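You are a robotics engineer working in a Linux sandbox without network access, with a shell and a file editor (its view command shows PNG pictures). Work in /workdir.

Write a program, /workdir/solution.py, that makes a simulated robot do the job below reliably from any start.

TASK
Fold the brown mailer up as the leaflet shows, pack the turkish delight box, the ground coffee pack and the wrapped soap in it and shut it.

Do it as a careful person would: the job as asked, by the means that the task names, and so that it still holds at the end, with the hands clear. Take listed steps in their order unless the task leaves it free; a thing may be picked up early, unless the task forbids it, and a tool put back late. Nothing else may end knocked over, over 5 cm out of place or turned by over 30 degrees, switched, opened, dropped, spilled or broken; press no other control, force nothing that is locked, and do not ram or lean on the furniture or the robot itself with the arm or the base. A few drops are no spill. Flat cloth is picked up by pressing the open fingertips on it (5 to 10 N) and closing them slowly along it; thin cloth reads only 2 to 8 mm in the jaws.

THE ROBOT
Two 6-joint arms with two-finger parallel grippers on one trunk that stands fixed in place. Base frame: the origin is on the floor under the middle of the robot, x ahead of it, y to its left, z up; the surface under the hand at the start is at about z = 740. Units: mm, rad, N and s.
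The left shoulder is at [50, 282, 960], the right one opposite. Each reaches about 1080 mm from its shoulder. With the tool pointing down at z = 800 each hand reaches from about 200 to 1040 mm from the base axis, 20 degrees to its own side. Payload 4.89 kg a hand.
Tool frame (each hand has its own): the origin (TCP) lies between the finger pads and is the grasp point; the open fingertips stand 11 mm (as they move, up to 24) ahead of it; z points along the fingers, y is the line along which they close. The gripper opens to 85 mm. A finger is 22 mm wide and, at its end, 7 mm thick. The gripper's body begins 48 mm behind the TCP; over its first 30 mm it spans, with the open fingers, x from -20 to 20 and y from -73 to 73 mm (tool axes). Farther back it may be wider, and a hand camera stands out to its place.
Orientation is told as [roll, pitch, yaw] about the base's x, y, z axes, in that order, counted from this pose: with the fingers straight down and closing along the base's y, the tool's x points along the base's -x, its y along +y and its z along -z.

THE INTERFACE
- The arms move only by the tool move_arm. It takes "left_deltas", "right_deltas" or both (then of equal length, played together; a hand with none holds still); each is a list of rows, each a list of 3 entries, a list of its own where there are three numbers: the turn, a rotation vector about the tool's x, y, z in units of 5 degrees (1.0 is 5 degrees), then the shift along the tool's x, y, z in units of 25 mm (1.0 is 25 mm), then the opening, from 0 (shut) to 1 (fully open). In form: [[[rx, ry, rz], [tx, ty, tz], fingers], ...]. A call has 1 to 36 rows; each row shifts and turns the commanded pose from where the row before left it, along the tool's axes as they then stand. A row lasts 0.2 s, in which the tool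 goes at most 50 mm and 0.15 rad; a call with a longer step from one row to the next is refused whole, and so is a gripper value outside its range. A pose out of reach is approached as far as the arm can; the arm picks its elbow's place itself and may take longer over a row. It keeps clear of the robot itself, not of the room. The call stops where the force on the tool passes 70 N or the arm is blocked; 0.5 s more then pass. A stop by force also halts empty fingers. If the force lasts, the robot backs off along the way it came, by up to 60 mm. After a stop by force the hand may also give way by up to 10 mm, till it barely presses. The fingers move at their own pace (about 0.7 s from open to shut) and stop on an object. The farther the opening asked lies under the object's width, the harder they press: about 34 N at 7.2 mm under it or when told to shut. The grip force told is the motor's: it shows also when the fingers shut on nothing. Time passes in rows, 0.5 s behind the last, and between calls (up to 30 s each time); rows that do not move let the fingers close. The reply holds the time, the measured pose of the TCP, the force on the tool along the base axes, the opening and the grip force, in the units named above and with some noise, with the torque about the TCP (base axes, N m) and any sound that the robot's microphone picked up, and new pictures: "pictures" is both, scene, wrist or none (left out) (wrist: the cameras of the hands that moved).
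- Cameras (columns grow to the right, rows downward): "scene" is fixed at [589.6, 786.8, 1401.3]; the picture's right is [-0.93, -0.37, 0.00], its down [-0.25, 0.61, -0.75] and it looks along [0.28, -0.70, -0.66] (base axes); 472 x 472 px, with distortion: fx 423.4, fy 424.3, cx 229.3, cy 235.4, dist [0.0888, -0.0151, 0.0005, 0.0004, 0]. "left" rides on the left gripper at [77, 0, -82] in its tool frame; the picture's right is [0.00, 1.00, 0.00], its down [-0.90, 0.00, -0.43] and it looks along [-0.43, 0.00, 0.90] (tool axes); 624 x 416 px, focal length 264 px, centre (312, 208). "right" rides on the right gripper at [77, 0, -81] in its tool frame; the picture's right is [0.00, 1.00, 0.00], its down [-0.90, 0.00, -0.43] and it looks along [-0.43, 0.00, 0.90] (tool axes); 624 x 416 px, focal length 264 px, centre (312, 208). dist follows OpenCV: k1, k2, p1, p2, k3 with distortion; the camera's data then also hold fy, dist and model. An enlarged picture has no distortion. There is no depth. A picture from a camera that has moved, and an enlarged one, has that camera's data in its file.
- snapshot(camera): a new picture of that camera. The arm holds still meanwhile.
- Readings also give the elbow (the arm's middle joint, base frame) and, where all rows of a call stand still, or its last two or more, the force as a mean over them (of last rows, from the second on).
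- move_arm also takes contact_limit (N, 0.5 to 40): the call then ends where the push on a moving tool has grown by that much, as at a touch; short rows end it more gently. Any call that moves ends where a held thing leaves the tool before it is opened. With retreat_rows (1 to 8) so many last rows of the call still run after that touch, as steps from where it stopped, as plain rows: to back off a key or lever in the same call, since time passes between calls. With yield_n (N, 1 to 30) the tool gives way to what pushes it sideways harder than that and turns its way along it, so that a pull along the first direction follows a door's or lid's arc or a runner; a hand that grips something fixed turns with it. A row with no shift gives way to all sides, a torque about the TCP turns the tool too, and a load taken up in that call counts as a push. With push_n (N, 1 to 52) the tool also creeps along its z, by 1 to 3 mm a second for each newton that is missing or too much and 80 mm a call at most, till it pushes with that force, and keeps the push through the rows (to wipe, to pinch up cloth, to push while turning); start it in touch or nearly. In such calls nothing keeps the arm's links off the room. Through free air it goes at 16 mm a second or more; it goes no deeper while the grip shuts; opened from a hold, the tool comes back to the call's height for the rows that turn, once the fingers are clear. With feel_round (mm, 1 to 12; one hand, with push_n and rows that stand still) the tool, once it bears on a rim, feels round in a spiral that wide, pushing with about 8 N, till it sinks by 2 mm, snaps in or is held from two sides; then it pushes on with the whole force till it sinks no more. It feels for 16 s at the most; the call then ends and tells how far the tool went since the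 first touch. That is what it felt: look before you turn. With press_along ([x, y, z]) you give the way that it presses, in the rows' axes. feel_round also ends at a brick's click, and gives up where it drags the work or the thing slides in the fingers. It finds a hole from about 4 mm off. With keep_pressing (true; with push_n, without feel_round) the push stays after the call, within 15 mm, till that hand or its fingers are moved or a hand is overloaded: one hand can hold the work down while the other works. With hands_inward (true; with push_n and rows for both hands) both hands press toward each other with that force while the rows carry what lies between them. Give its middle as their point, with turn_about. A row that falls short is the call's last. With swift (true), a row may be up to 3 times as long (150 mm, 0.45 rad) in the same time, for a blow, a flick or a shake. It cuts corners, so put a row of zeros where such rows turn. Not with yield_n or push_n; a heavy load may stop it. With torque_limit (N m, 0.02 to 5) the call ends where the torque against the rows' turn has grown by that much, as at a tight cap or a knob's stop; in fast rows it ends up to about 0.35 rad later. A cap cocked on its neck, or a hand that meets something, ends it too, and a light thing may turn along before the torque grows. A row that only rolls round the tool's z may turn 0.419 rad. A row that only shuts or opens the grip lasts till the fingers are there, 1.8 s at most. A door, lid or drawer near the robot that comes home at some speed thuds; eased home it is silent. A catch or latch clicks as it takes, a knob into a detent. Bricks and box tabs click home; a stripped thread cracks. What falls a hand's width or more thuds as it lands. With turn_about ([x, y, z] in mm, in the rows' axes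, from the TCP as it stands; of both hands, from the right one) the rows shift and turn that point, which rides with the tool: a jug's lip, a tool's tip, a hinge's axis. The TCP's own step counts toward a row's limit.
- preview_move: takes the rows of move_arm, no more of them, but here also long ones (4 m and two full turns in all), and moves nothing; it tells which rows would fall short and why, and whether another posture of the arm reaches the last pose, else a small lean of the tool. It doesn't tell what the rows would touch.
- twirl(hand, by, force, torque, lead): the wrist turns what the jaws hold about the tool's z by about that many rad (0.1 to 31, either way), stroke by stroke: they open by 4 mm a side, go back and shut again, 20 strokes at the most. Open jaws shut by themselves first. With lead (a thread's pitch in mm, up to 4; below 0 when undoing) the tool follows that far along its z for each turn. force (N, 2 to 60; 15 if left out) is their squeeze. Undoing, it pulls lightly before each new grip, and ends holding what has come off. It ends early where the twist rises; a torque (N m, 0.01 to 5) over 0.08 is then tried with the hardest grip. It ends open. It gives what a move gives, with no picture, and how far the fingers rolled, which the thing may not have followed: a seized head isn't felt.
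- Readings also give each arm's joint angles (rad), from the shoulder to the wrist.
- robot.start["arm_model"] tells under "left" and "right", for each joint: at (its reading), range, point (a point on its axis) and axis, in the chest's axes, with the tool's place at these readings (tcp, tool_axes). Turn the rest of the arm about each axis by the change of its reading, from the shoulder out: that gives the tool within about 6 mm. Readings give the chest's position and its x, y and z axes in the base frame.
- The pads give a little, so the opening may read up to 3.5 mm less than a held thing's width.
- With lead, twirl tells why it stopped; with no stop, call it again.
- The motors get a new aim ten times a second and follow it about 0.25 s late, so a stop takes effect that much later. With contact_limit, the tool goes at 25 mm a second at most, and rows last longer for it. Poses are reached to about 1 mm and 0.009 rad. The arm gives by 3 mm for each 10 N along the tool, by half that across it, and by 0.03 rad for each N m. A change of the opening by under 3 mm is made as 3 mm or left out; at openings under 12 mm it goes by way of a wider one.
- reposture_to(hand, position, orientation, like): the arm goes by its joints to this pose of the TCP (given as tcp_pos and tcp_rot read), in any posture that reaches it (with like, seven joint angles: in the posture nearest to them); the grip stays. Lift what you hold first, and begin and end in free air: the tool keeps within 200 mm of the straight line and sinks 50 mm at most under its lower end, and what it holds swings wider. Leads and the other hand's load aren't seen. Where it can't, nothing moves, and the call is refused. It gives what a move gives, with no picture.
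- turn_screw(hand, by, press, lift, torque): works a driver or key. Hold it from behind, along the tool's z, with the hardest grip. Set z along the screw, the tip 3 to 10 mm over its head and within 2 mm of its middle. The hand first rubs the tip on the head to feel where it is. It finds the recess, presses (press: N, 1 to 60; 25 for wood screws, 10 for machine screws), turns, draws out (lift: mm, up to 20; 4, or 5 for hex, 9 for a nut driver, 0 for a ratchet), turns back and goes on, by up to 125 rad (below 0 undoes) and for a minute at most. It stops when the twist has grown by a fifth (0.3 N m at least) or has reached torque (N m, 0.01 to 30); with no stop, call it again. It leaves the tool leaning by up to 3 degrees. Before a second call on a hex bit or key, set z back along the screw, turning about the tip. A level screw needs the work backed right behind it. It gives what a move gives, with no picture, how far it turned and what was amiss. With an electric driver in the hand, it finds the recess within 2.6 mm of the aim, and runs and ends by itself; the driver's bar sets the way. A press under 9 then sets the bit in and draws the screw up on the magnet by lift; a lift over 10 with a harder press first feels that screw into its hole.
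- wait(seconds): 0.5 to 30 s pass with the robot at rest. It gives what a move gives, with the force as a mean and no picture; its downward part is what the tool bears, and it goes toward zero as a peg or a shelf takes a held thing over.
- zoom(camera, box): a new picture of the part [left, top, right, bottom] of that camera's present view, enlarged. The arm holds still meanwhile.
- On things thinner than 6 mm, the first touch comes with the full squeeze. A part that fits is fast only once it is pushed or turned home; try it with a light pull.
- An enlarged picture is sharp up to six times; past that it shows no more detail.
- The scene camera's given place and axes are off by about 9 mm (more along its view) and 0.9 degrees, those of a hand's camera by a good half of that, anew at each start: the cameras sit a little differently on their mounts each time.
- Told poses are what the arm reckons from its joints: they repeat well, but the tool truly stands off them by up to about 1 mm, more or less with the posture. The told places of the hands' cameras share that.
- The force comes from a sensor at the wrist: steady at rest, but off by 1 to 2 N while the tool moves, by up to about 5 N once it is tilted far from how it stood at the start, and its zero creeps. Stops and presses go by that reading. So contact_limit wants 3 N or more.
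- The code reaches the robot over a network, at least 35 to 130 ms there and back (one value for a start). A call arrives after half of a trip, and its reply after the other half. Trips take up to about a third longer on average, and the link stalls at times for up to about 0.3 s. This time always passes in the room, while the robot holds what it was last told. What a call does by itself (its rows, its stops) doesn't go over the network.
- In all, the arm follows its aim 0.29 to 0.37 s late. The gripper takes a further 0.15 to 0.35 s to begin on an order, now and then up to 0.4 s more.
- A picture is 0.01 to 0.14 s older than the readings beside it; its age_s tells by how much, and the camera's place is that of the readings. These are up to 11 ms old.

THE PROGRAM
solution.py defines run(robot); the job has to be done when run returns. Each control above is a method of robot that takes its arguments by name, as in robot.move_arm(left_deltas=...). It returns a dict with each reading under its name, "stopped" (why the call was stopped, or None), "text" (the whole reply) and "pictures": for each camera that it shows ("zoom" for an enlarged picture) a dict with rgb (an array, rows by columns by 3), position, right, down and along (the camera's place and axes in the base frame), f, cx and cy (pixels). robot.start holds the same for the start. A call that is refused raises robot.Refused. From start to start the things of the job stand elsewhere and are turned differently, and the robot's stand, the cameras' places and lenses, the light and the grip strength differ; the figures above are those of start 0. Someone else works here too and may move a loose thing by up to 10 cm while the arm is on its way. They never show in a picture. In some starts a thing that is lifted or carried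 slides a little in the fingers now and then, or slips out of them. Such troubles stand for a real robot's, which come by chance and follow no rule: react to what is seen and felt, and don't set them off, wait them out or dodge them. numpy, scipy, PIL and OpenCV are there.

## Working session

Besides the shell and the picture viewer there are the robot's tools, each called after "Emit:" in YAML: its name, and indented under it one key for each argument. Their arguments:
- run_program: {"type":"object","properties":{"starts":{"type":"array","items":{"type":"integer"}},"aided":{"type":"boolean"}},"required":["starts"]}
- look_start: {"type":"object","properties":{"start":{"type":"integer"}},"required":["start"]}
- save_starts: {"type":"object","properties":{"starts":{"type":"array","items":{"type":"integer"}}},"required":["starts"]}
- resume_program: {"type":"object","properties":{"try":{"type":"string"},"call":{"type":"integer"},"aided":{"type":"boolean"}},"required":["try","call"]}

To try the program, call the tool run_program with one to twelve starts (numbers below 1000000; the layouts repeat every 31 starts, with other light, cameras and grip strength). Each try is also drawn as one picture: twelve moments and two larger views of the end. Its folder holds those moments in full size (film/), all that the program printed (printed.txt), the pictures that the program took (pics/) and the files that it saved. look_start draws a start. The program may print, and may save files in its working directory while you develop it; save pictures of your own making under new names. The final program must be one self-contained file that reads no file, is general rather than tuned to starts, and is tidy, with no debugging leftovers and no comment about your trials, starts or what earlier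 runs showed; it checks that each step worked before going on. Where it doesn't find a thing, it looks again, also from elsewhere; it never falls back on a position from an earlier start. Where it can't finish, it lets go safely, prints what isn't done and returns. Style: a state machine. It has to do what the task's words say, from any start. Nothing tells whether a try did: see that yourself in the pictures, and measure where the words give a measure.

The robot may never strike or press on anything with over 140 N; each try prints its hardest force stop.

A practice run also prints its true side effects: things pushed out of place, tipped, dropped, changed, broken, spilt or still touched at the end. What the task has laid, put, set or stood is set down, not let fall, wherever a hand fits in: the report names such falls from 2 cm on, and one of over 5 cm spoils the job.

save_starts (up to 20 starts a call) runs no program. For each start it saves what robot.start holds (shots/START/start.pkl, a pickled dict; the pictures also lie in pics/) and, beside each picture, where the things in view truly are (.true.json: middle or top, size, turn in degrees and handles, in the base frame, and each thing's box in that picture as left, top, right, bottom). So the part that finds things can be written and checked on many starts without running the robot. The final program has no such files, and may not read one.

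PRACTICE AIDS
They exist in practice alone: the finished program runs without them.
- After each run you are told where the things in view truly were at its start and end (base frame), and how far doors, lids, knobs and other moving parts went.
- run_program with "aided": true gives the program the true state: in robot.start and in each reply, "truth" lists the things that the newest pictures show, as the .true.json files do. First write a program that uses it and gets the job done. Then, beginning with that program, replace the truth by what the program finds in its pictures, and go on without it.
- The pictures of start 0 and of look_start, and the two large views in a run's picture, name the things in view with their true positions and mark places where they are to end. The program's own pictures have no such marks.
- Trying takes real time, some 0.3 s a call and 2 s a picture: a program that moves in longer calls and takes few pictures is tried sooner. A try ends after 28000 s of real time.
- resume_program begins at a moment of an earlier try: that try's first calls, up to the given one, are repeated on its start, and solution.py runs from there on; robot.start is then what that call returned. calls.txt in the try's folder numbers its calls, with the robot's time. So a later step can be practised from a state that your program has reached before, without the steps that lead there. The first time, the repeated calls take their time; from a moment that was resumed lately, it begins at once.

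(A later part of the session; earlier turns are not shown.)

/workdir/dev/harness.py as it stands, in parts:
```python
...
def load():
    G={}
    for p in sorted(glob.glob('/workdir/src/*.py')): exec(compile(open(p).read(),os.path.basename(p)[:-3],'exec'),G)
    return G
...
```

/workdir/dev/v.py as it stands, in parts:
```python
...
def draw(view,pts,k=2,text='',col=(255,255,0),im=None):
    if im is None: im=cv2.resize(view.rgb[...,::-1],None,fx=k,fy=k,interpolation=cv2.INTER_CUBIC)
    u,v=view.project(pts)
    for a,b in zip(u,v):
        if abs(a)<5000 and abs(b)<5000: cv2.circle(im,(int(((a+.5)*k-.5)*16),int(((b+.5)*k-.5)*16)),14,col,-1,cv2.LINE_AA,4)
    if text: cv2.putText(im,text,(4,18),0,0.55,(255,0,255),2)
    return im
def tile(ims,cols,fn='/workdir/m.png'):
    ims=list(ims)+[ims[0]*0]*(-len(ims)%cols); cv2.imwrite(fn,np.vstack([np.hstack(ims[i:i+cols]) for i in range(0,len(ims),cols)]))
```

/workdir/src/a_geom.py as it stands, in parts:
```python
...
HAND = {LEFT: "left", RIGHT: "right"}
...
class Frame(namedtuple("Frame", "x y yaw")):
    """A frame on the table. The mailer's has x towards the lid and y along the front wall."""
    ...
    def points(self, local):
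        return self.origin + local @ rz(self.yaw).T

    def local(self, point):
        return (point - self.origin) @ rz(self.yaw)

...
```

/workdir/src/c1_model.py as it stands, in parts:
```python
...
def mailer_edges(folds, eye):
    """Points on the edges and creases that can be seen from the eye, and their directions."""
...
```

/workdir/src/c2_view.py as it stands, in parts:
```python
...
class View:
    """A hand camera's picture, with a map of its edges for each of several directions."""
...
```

```bash
cd /workdir; f(){ awk "/^== $2/{p=1} p&&/$3/{exit} p" runs/021_start$1/log.txt | sed 's/  */ /g; s/ [LR][FB]E=[0-9]*//g; s/ [LR][OI]W=[0-9]*//g; s/ [LR]WT=[0-9]*//g' | awk '/^#/{printf "\n%s",$0;next}{printf " |%s",$0}' | cut -c1-250; echo; }; f 3 crease_tuck 'TROUBLE'; f 20 shut XXX | tail -14
```

```text
 |== crease_tuck at call 336 t0
#337 t401 park r:[ -50.8 -199.6 177.4] e[-0.8 0.4 2.4] F[-0.4 1.3 -0.3] w85.1
#338 t403 look r:[-40.3 -69.5 226.6] e[-2.3 0.5 1.6] F[-0.5 0.5 -0.1] w85.1 | SEE #339 right (742.6,240.4,-0.9) score 0.153 0.4s err [-1.4 1.4 -0.3] LID=0/0 RLW=-7/0 WRONG
#341 t406 hold_wing r:[ 8.2 -189.9 217.3] e[-1.8 0.1 2.3] F[-0.4 1.3 -0.2] w49.6 | (744,239,-0.6) t0 FW=90
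#343 t408 pinch r:[ 63. -143.7 174.8] e[-2.1 0.8 1.4] F[-0.6 0.8 -0.3] w80.0 | (744,239,-0.6) t0 BW=89
#345 t411 pinch r:[ 62.2 -121.2 136. ] e[-2.2 0.8 1.5] F[-0.3 0.7 -0.2] w80.0 | (744,239,-0.6) t0 BW=89
#347 t414 pinch r:[ 62.5 -121.6 136.8] e[-1.8 0.4 2.3] F[ 0.3 2.2 -0.8] w2.9 | (744,239,-0.6) t0 BW=90
#349 t417 push_tuck l:[110.5 -68.1 225. ] e[ 1.6 -0.3 -0.4] F[-0.4 -0.3 -1.3] w0.0 | (745,240,-1.0) t0 BW=90 FW=90
#351 t420 push_tuck l:[ 19.4 -75. 167. ] e[0.9 0.4 2.2] F[0.8 0.6 4. ] w0.0 r:[ 59.5 -121. 136.9] e[-2.3 0.7 2.2] F[-1.2 1.6 -0.7] w3.2 | (743,239,0.0) t0 BW=90 FW=90 RLW=8 TF=118
#353 t423 push_tuck l:[ 35. 115.8 245.8] e[ 0.9 0.3 -0.5] F[ 0.4 -0.7 -0.8] w0.0 | (747,242,-2.6) t0 BW=90 FW=90 RLW=6 TF=60
#355 t424 look l:[-36.8 69.8 225.5] e[ 1.2 -0.2 0.5] F[ 0.4 -1. -0.1] w85.1 | SEE #356 left (745.1,242.8,-3.5) score 0.120 0.5s err [-1.9 0.8 -0.5] TF=59/60  |== shut at call 357 t0
#358 t426 look l:[-36.6 69.9 224.3] e[ 1.4 -0.1 -0.7] F[ 0. -0.7 -0.3] w85.1 | SEE #359 left (745.2,242.8,-3.3) score 0.118 0.5s err [-1.8 0.8 -0.1] LID=-1/-2 LLW=-5/1 WRONG
#361 t429 hold_wing l:[ 10.9 189.6 214.8] e[ 0.9 -0.4 -0.2] F[-0.1 -0.5 -0.9] w49.9 | (748,242,-3.2) t0 BW=90 FW=90 RLW=5 TF=60
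#363 t432 pinch l:[ 71. 143.4 173.5] e[ 1.5 -1.1 0.2] F[ 0.2 -0.5 -1.3] w80.3 | (748,243,-3.5) t0 BW=90 RLW=5 TF=60
#365 t434 pinch l:[ 68.4 121.7 134.3] e[ 1.1 -0.3 -0.1] F[ 0.6 -0.1 -1. ] w80.3 | (748,243,-3.5) t0 BW=90 RLW=5 TF=60
#367 t437 pinch l:[ 69. 121.9 134.2] e[ 1.8 -0.1 -0.1] F[ 1.1 0.2 -1.3] w2.9 | (749,244,-4.4) t0 BW=90 LLW=3 LID=-3 RLW=4 TF=60
#369 t441 enter_wings l:[ 34. 83.8 136.1] e[ 1.8 0.1 -0.1] F[ 0.1 -1.1 0. ] w2.9 r:[ 29.7 -83.2 138.7] e[-2.5 0.4 2.5] F[ 0.1 -0.7 2.4] w2.9 | (748,244,-4.7) t0 BW=90 LLW=98 LID=-3 RLW=94 TF=60
#371 t444 enter_wings l:[-10. 83.4 89.5] e[ 0.9 -0.2 -0.1] F[-0.3 -2.3 2.3] w2.9 r:[-12.7 -83.9 91.6] e[-1.8 -0.2 2. ] F[ 2.6 -1. 1.9] w3.2 | (751,242,-3.2) t0 FW=90 LLW=96 LID=44 RLW=96 TF=60
#373 t447 leave_wing r:[ -81.8 -189.7 170.8] e[-1.8 0.3 0.8] F[-0.7 1.3 -0.3] w23.7 | (750,242,-4.0) t0 BW=91 FW=90 LLW=96 LID=43 RLW=88 TF=60
#375 t452 take_lid r:[-19.5 3.3 158.7] e[-1.9 -0.7 1.2] F[-0.3 1.1 -0.2] w72.3 | (751,242,-4.0) t0 BW=91 FW=90 LLW=96 LID=43 RLW=88 TF=60
#377 t455 take_lid r:[-30.4 4. 142.9] e[-1.7 -0. 0.9] F[ 0.1 1. -0.5] w51.5 | (751,242,-4.0) t0 BW=91 FW=90 LLW=96 LID=44 RLW=88 TF=62
#379 t459 leave_wing l:[-78.3 189.5 170.2] e[ 1.7 -0.5 0.2] F[ 0.3 -1.6 0.5] w24.3 | (750,241,-4.0) t0 BW=91 FW=90 LLW=88 LID=43 RLW=88 TF=62
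#381 t462 press_lid l:[73.9 14.5 35.6] e[ 1.4 -0.5 -0.4] F[ 1.4 0.7 -2.1] w85.1 | (749,241,-3.0) t0 BW=91 FW=90 LLW=88 LID=42 RLW=88 TF=64
#383 t465 press_lid r:[-36.3 3.6 119.8] e[-2.4 -0.4 1.2] F[0.5 0.7 0.9] w54.7 | (748,241,-3.0) t0 BW=91 FW=90 LLW=88 LID=52 RLW=88 TF=78
#385 t467 press_lid r:[-21. 4.1 113.9] e[-3. 0.1 3.5] F[-3.7 1.6 3.9] w47.7 | (749,241,-3.0) t0 BW=91 FW=90 LLW=88 LID=52 RLW=88 TF=107
#387 t470 press_lid r:[-29.7 3.5 94.2] e[-0.3 -0.5 7.7] F[ 2.2 -0.5 10.9] w54.4 | (749,241,-3.0) t0 BW=91 FW=90 LLW=88 LID=61 RLW=88 TF=104
#389 t473 press_lid r:[-46.9 4.4 74.6] e[-1.6 0.4 6. ] F[1.3 2.8 9.8] w75.5 | (747,242,-3.0) t0 BW=91 FW=90 LLW=89 LID=86 RLW=89 TF=50
#391 t476 press_lid r:[ -47.4 -145.9 189.1] e[-2.1 0.1 0.5] F[-0.2 1.2 -0.9] w74.9 l:[ 51.8 199.1 89.6] e[ 1.8 -0.9 -0.4] F[-0.3 0.5 -2.2] w85.1 | (747,242,-3.5) t0 BW=91 LLW=88 LID=60 RLW=88 TF=50
#393 t481 park l:[-47.6 200. 175.3] e[ 2.4 -0. 0.3] F[ 0.5 -0.7 -0.8] w85.1 r:[ -52. -199.8 175.4] e[-2. 0.2 0.4] F[-0.2 0.9 -0.1] w84.8
#394 t482 look l:[-35.4 70.1 224.9] e[ 2.6 0.1 -0.1] F[ 0.1 -0.9 -0.4] w85.1 | SEE #395 left (744.0,242.6,-3.9) score 0.142 0.6s err [-3. 0.6 -0.4] LID=64/60 
#397 t485 park l:[-48. 200. 175.7] e[2. 0. 0.7] F[ 0.2 -1. -0.6] w85.1

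#384 t458 take_lid r:[-18.6 5. 157.7] e[-1.1 1. 0.2] F[-1.6 -2.3 -0.1] w73.2 | (699,133,-1.0) t0 BW=91 FW=90 LLW=96 LID=43 RLW=88 TF=58
#386 t460 take_lid r:[-29.7 4.1 142.4] e[-1. 0.1 0.4] F[-1.6 -2.5 0.4] w52.4 | (699,133,-1.0) t0 BW=91 FW=90 LLW=96 LID=43 RLW=88 TF=64
#388 t464 leave_wing l:[-79.9 190.5 169.9] e[ 0.1 0.5 -0.1] F[-1.1 1.7 -1.1] w23.9 | (699,132,-1.0) t0 BW=91 FW=90 LLW=88 LID=43 RLW=88 TF=65
#390 t468 press_lid l:[72.4 15.1 35.7] e[-0.1 0.1 -0.3] F[ 2. -0.4 -0.8] w85.3 | (697,132,0.0) t0 BW=91 FW=90 LLW=88 LID=42 RLW=88 TF=68
#392 t471 press_lid r:[-34.6 4.4 120.2] e[-0.8 0.4 1.6] F[-3. -2.8 4.1] w54.5 | (697,133,0.0) t0 BW=91 FW=90 LLW=88 LID=51 RLW=88 TF=82 | TEXT stopped in row 4 (right hand): the held thing left the tool; the commanded pose is now the measured one
#395 t475 press_lid r:[-18.6 4.2 110.9] e[-0.5 0.2 0.5] F[-5.6 -1.6 3.2] w49.1 | (697,133,0.0) t0 BW=91 FW=90 LLW=88 LID=52 RLW=88 TF=114
#396 t475 press_lid r:[-18.6 4.2 110.9] e[-0.5 0.2 0.5] F[-5.6 -1.6 3.2] w49.1 | (697,133,0.0) t0 BW=91 FW=90 LLW=88 LID=52 RLW=88 TF=114
#398 t478 press_lid r:[-29.5 3.8 87.8] e[-0.1 -0.2 1.3] F[-3.6 -1.1 3.4] w53.6 | (697,133,0.0) t0 BW=91 FW=90 LLW=88 LID=66 RLW=88 TF=107
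#400 t480 press_lid r:[-44.9 4.2 71. ] e[0.3 0.2 2.4] F[-2.2 -2.6 4.7] w75.6 | (696,134,0.0) t0 BW=91 FW=89 LLW=89 LID=90 RLW=89 TF=89
#402 t483 press_lid r:[ -45.3 -145.6 187.6] e[ 0. 0.4 -1. ] F[-1.8 -2.7 -0.1] w75.2 l:[ 50.2 199.8 89.7] e[ 0.2 -0.2 -0.3] F[-0. 0.4 -0.9] w85.3 | (696,134,-0.3) t0 BW=91 LLW=89 LID=90 RLW=89 TF=89
#404 t486 park l:[-50.4 200.3 174.7] e[-0.4 0.3 -0.3] F[-0.9 0.4 -0.7] w85.3 r:[ -49.9 -199.8 174.4] e[ 0.1 0.2 -0.6] F[-3.1 -1.4 0.9] w85.3
#405 t488 look l:[-37.7 70. 224.9] e[ 0.3 0. -0.1] F[-0.8 0.9 -0.4] w85.3 | SEE #406 left (692.9,131.9,0.5) score 0.165 0.7s err [-3.1 -2.1 0.8] LID=91/90 
#408 t491 park l:[-49.8 200.4 175.5] e[0.2 0.4 0.5] F[-1.2 1.1 -0.2] w85.3 |(696,134,-0.3) t0 FW=89 LLW=89 LID=90 RLW=89 TF=89
```

```bash
cd /workdir; cat >> dev/v.py <<'E'
def rundata(run):
    D=pickle.load(open(f'/workdir/runs/{run}/data.pkl','rb')); V={d['n']:d for d in D if d['kind']=='view'}
    return D,V
def getview(run,d,mount=None):
    fn=glob.glob(f"/workdir/runs/{run}/pics/{d['n']:03d}_{HAND[d['side']]}.png")[0]
    return View({**d['camera'],'rgb':cv2.imread(fn)[...,::-1].copy()},d['mount'] if mount is None else mount)
def mounts(V): return {s:[d['mount'] for d in V.values() if d['side']==s][-1] for s in HAND}
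TNAME = {'front': 'front wall', 'back': 'back wall', 'lid': 'lid', 'tuck': 'tuck flap', **{(a, s): f'{HAND[s]} {b}' for s in HAND for a, b in
         {'front ear': 'front ear', 'back ear': 'back ear', 'outer': 'outer wall', 'top': 'wall top', 'inner': 'inner wall', 'wing': 'lid wing'}.items()}}
def truefolds(d): return {k:(d['truth'][n]['now'] if n in d['fresh'] or k not in d['folds'] else d['folds'][k]) for k,n in TNAME.items() if n in d['truth']}
E
ls runs/021_start4/pics | head -20; cat > /tmp/t.py <<'E'
exec(open('/workdir/dev/v.py').read())
ims=[]
for run,e in (('021_start4',575),('021_start15',575)):
    D,V=rundata(run); M=mounts(V)
    for n in (6,9,12):
        v=getview(run,V[n],M[1]); ims.append(draw(v,np.array([(e,y,740) for y in range(-300,800,25)]),1,f'{run} {v.eye}'))
tile(ims,3)
E
python3 /tmp/t.py
```

```text
000_left.json
000_left.png
000_right.json
000_right.png
000_scene.json
000_scene.png
003_left.json
003_left.png
004_scene.json
004_scene.png
007_left.json
007_left.png
008_scene.json
008_scene.png
010_left.json
010_left.png
011_scene.json
011_scene.png
013_left.json
013_left.pngTraceback (most recent call last):
  File "/tmp/t.py", line 6, in <module>
    v=getview(run,V[n],M[1]); ims.append(draw(v,np.array([(e,y,740) for y in range(-300,800,25)]),1,f'{run} {v.eye}'))
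  File "<string>", line 32, in getview
IndexError: list index out of range
```

View /workdir/m.png

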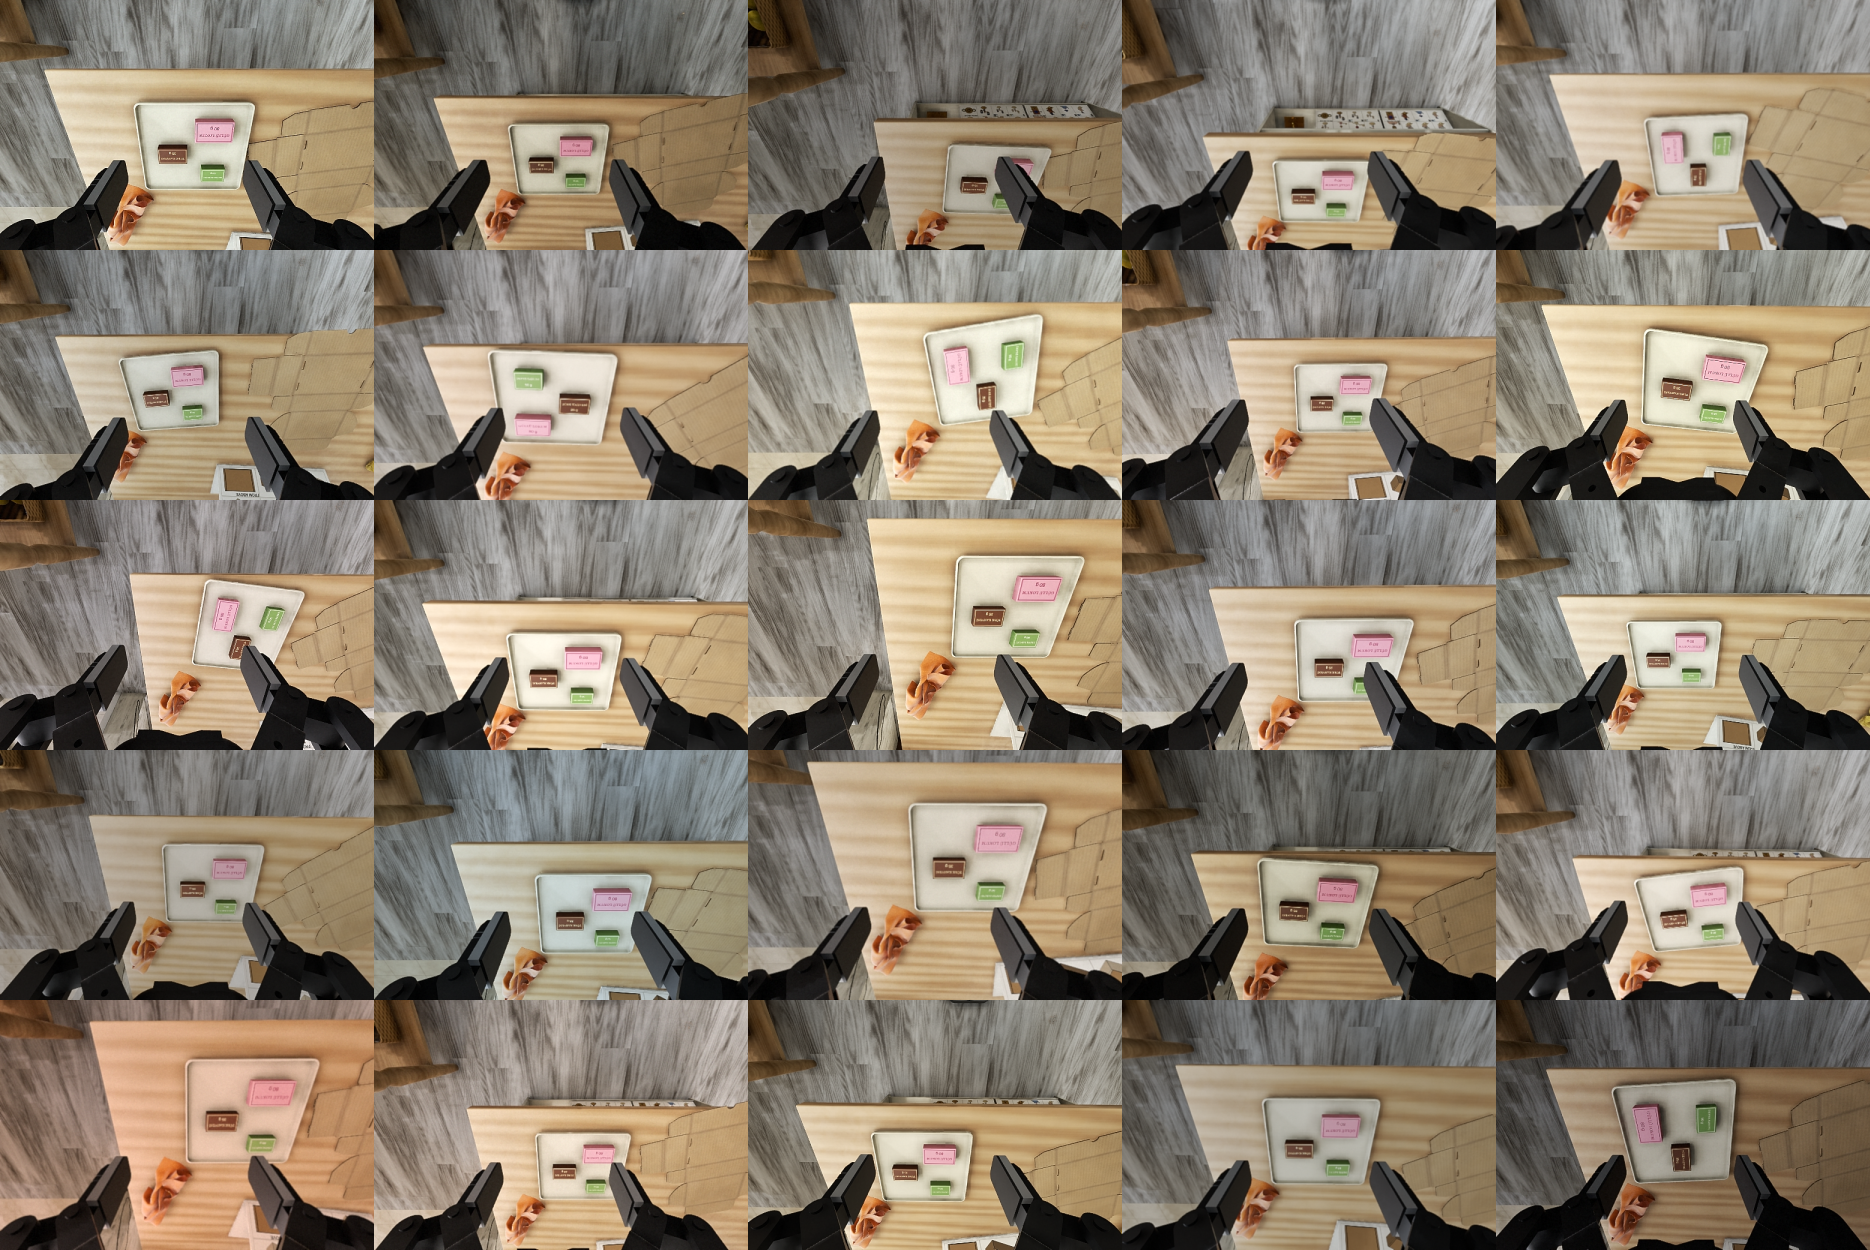

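```bash
cd /workdir; head -14 runs/021_start4/calls.txt | cut -c1-150; python3 - <<'E'
s=open('dev/v.py').read()
s=s.replace("""V={d['n']:d for d in D if d['kind']=='view'}
""","""V={d['n']:d for d in D if d['kind']=='view'}
    F=sorted(f for f in glob.glob(f'/workdir/runs/{run}/pics/*t.png') if '/000_' not in f)
    for d,f in zip(V.values(),F[-len(V):] if len(F)<len(V) else F): d['fn']=f
""").replace("""    fn=glob.glob(f"/workdir/runs/{run}/pics/{d['n']:03d}_{HAND[d['side']]}.png")[0]""","    fn=d['fn']")
open('dev/v.py','w').write(s)
E
python3 /tmp/t.py
```

```text
1 1.4 s move_arm
2 2.6 s move_arm
3 2.7 s snapshot
4 2.9 s snapshot
5 10.0 s move_arm
6 10.1 s snapshot
7 10.2 s snapshot
8 12.4 s move_arm
9 12.5 s snapshot
10 12.6 s snapshot
11 15.0 s move_arm
12 15.1 s snapshot
13 15.2 s snapshot
14 17.4 s move_arm
```

View /workdir/m.png

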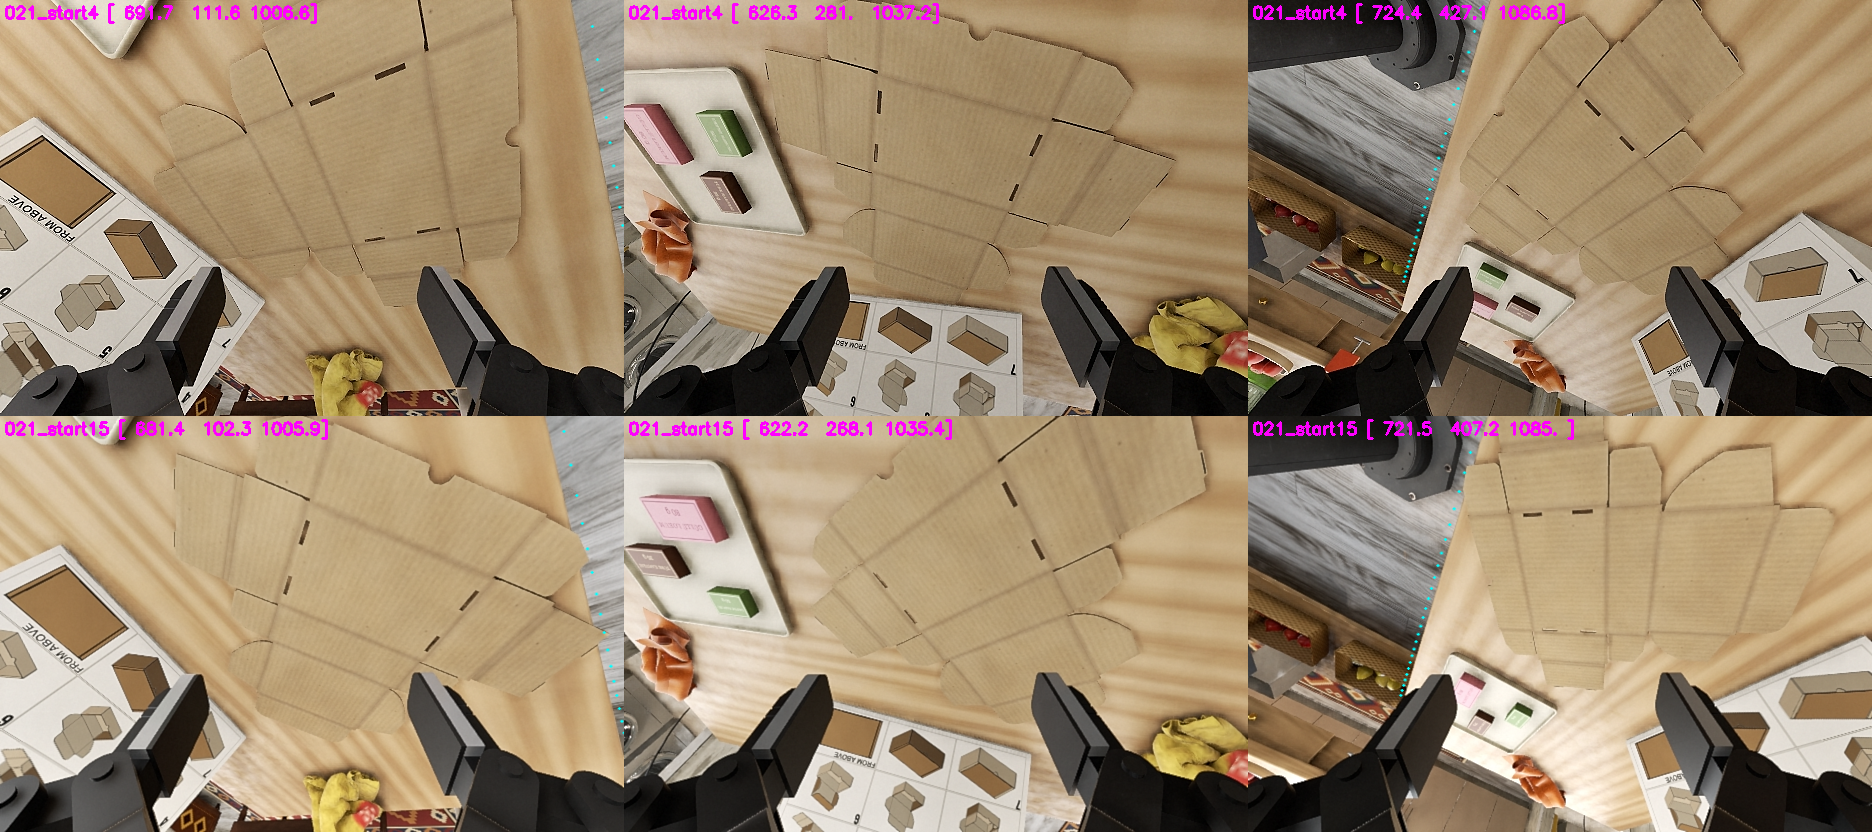

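```bash
cd /workdir; cat > /tmp/t.py <<'E'
exec(open('/workdir/dev/v.py').read())
ims=[]
run='021_start20'; D,V=rundata(run)
for n,box in ((202,(150,20,500,300)),(344,(130,20,480,300)),(368,(130,20,480,300)),(406,(130,20,480,300))):
    d=V[n]; v=getview(run,d); f=Frame(*d['frame']); fo=truefolds(d)
    if n==202: fo['back ear',-1]=90
    P,_=mailer_edges(fo,f.local(v.eye)); k=2.6
    im=draw(v,f.points(P),k); ims.append(im[int(box[1]*k):int(box[1]*k)+728,int(box[0]*k):int(box[0]*k)+910])
tile(ims,2)
E
python3 /tmp/t.py
```

```text
(no output)
```

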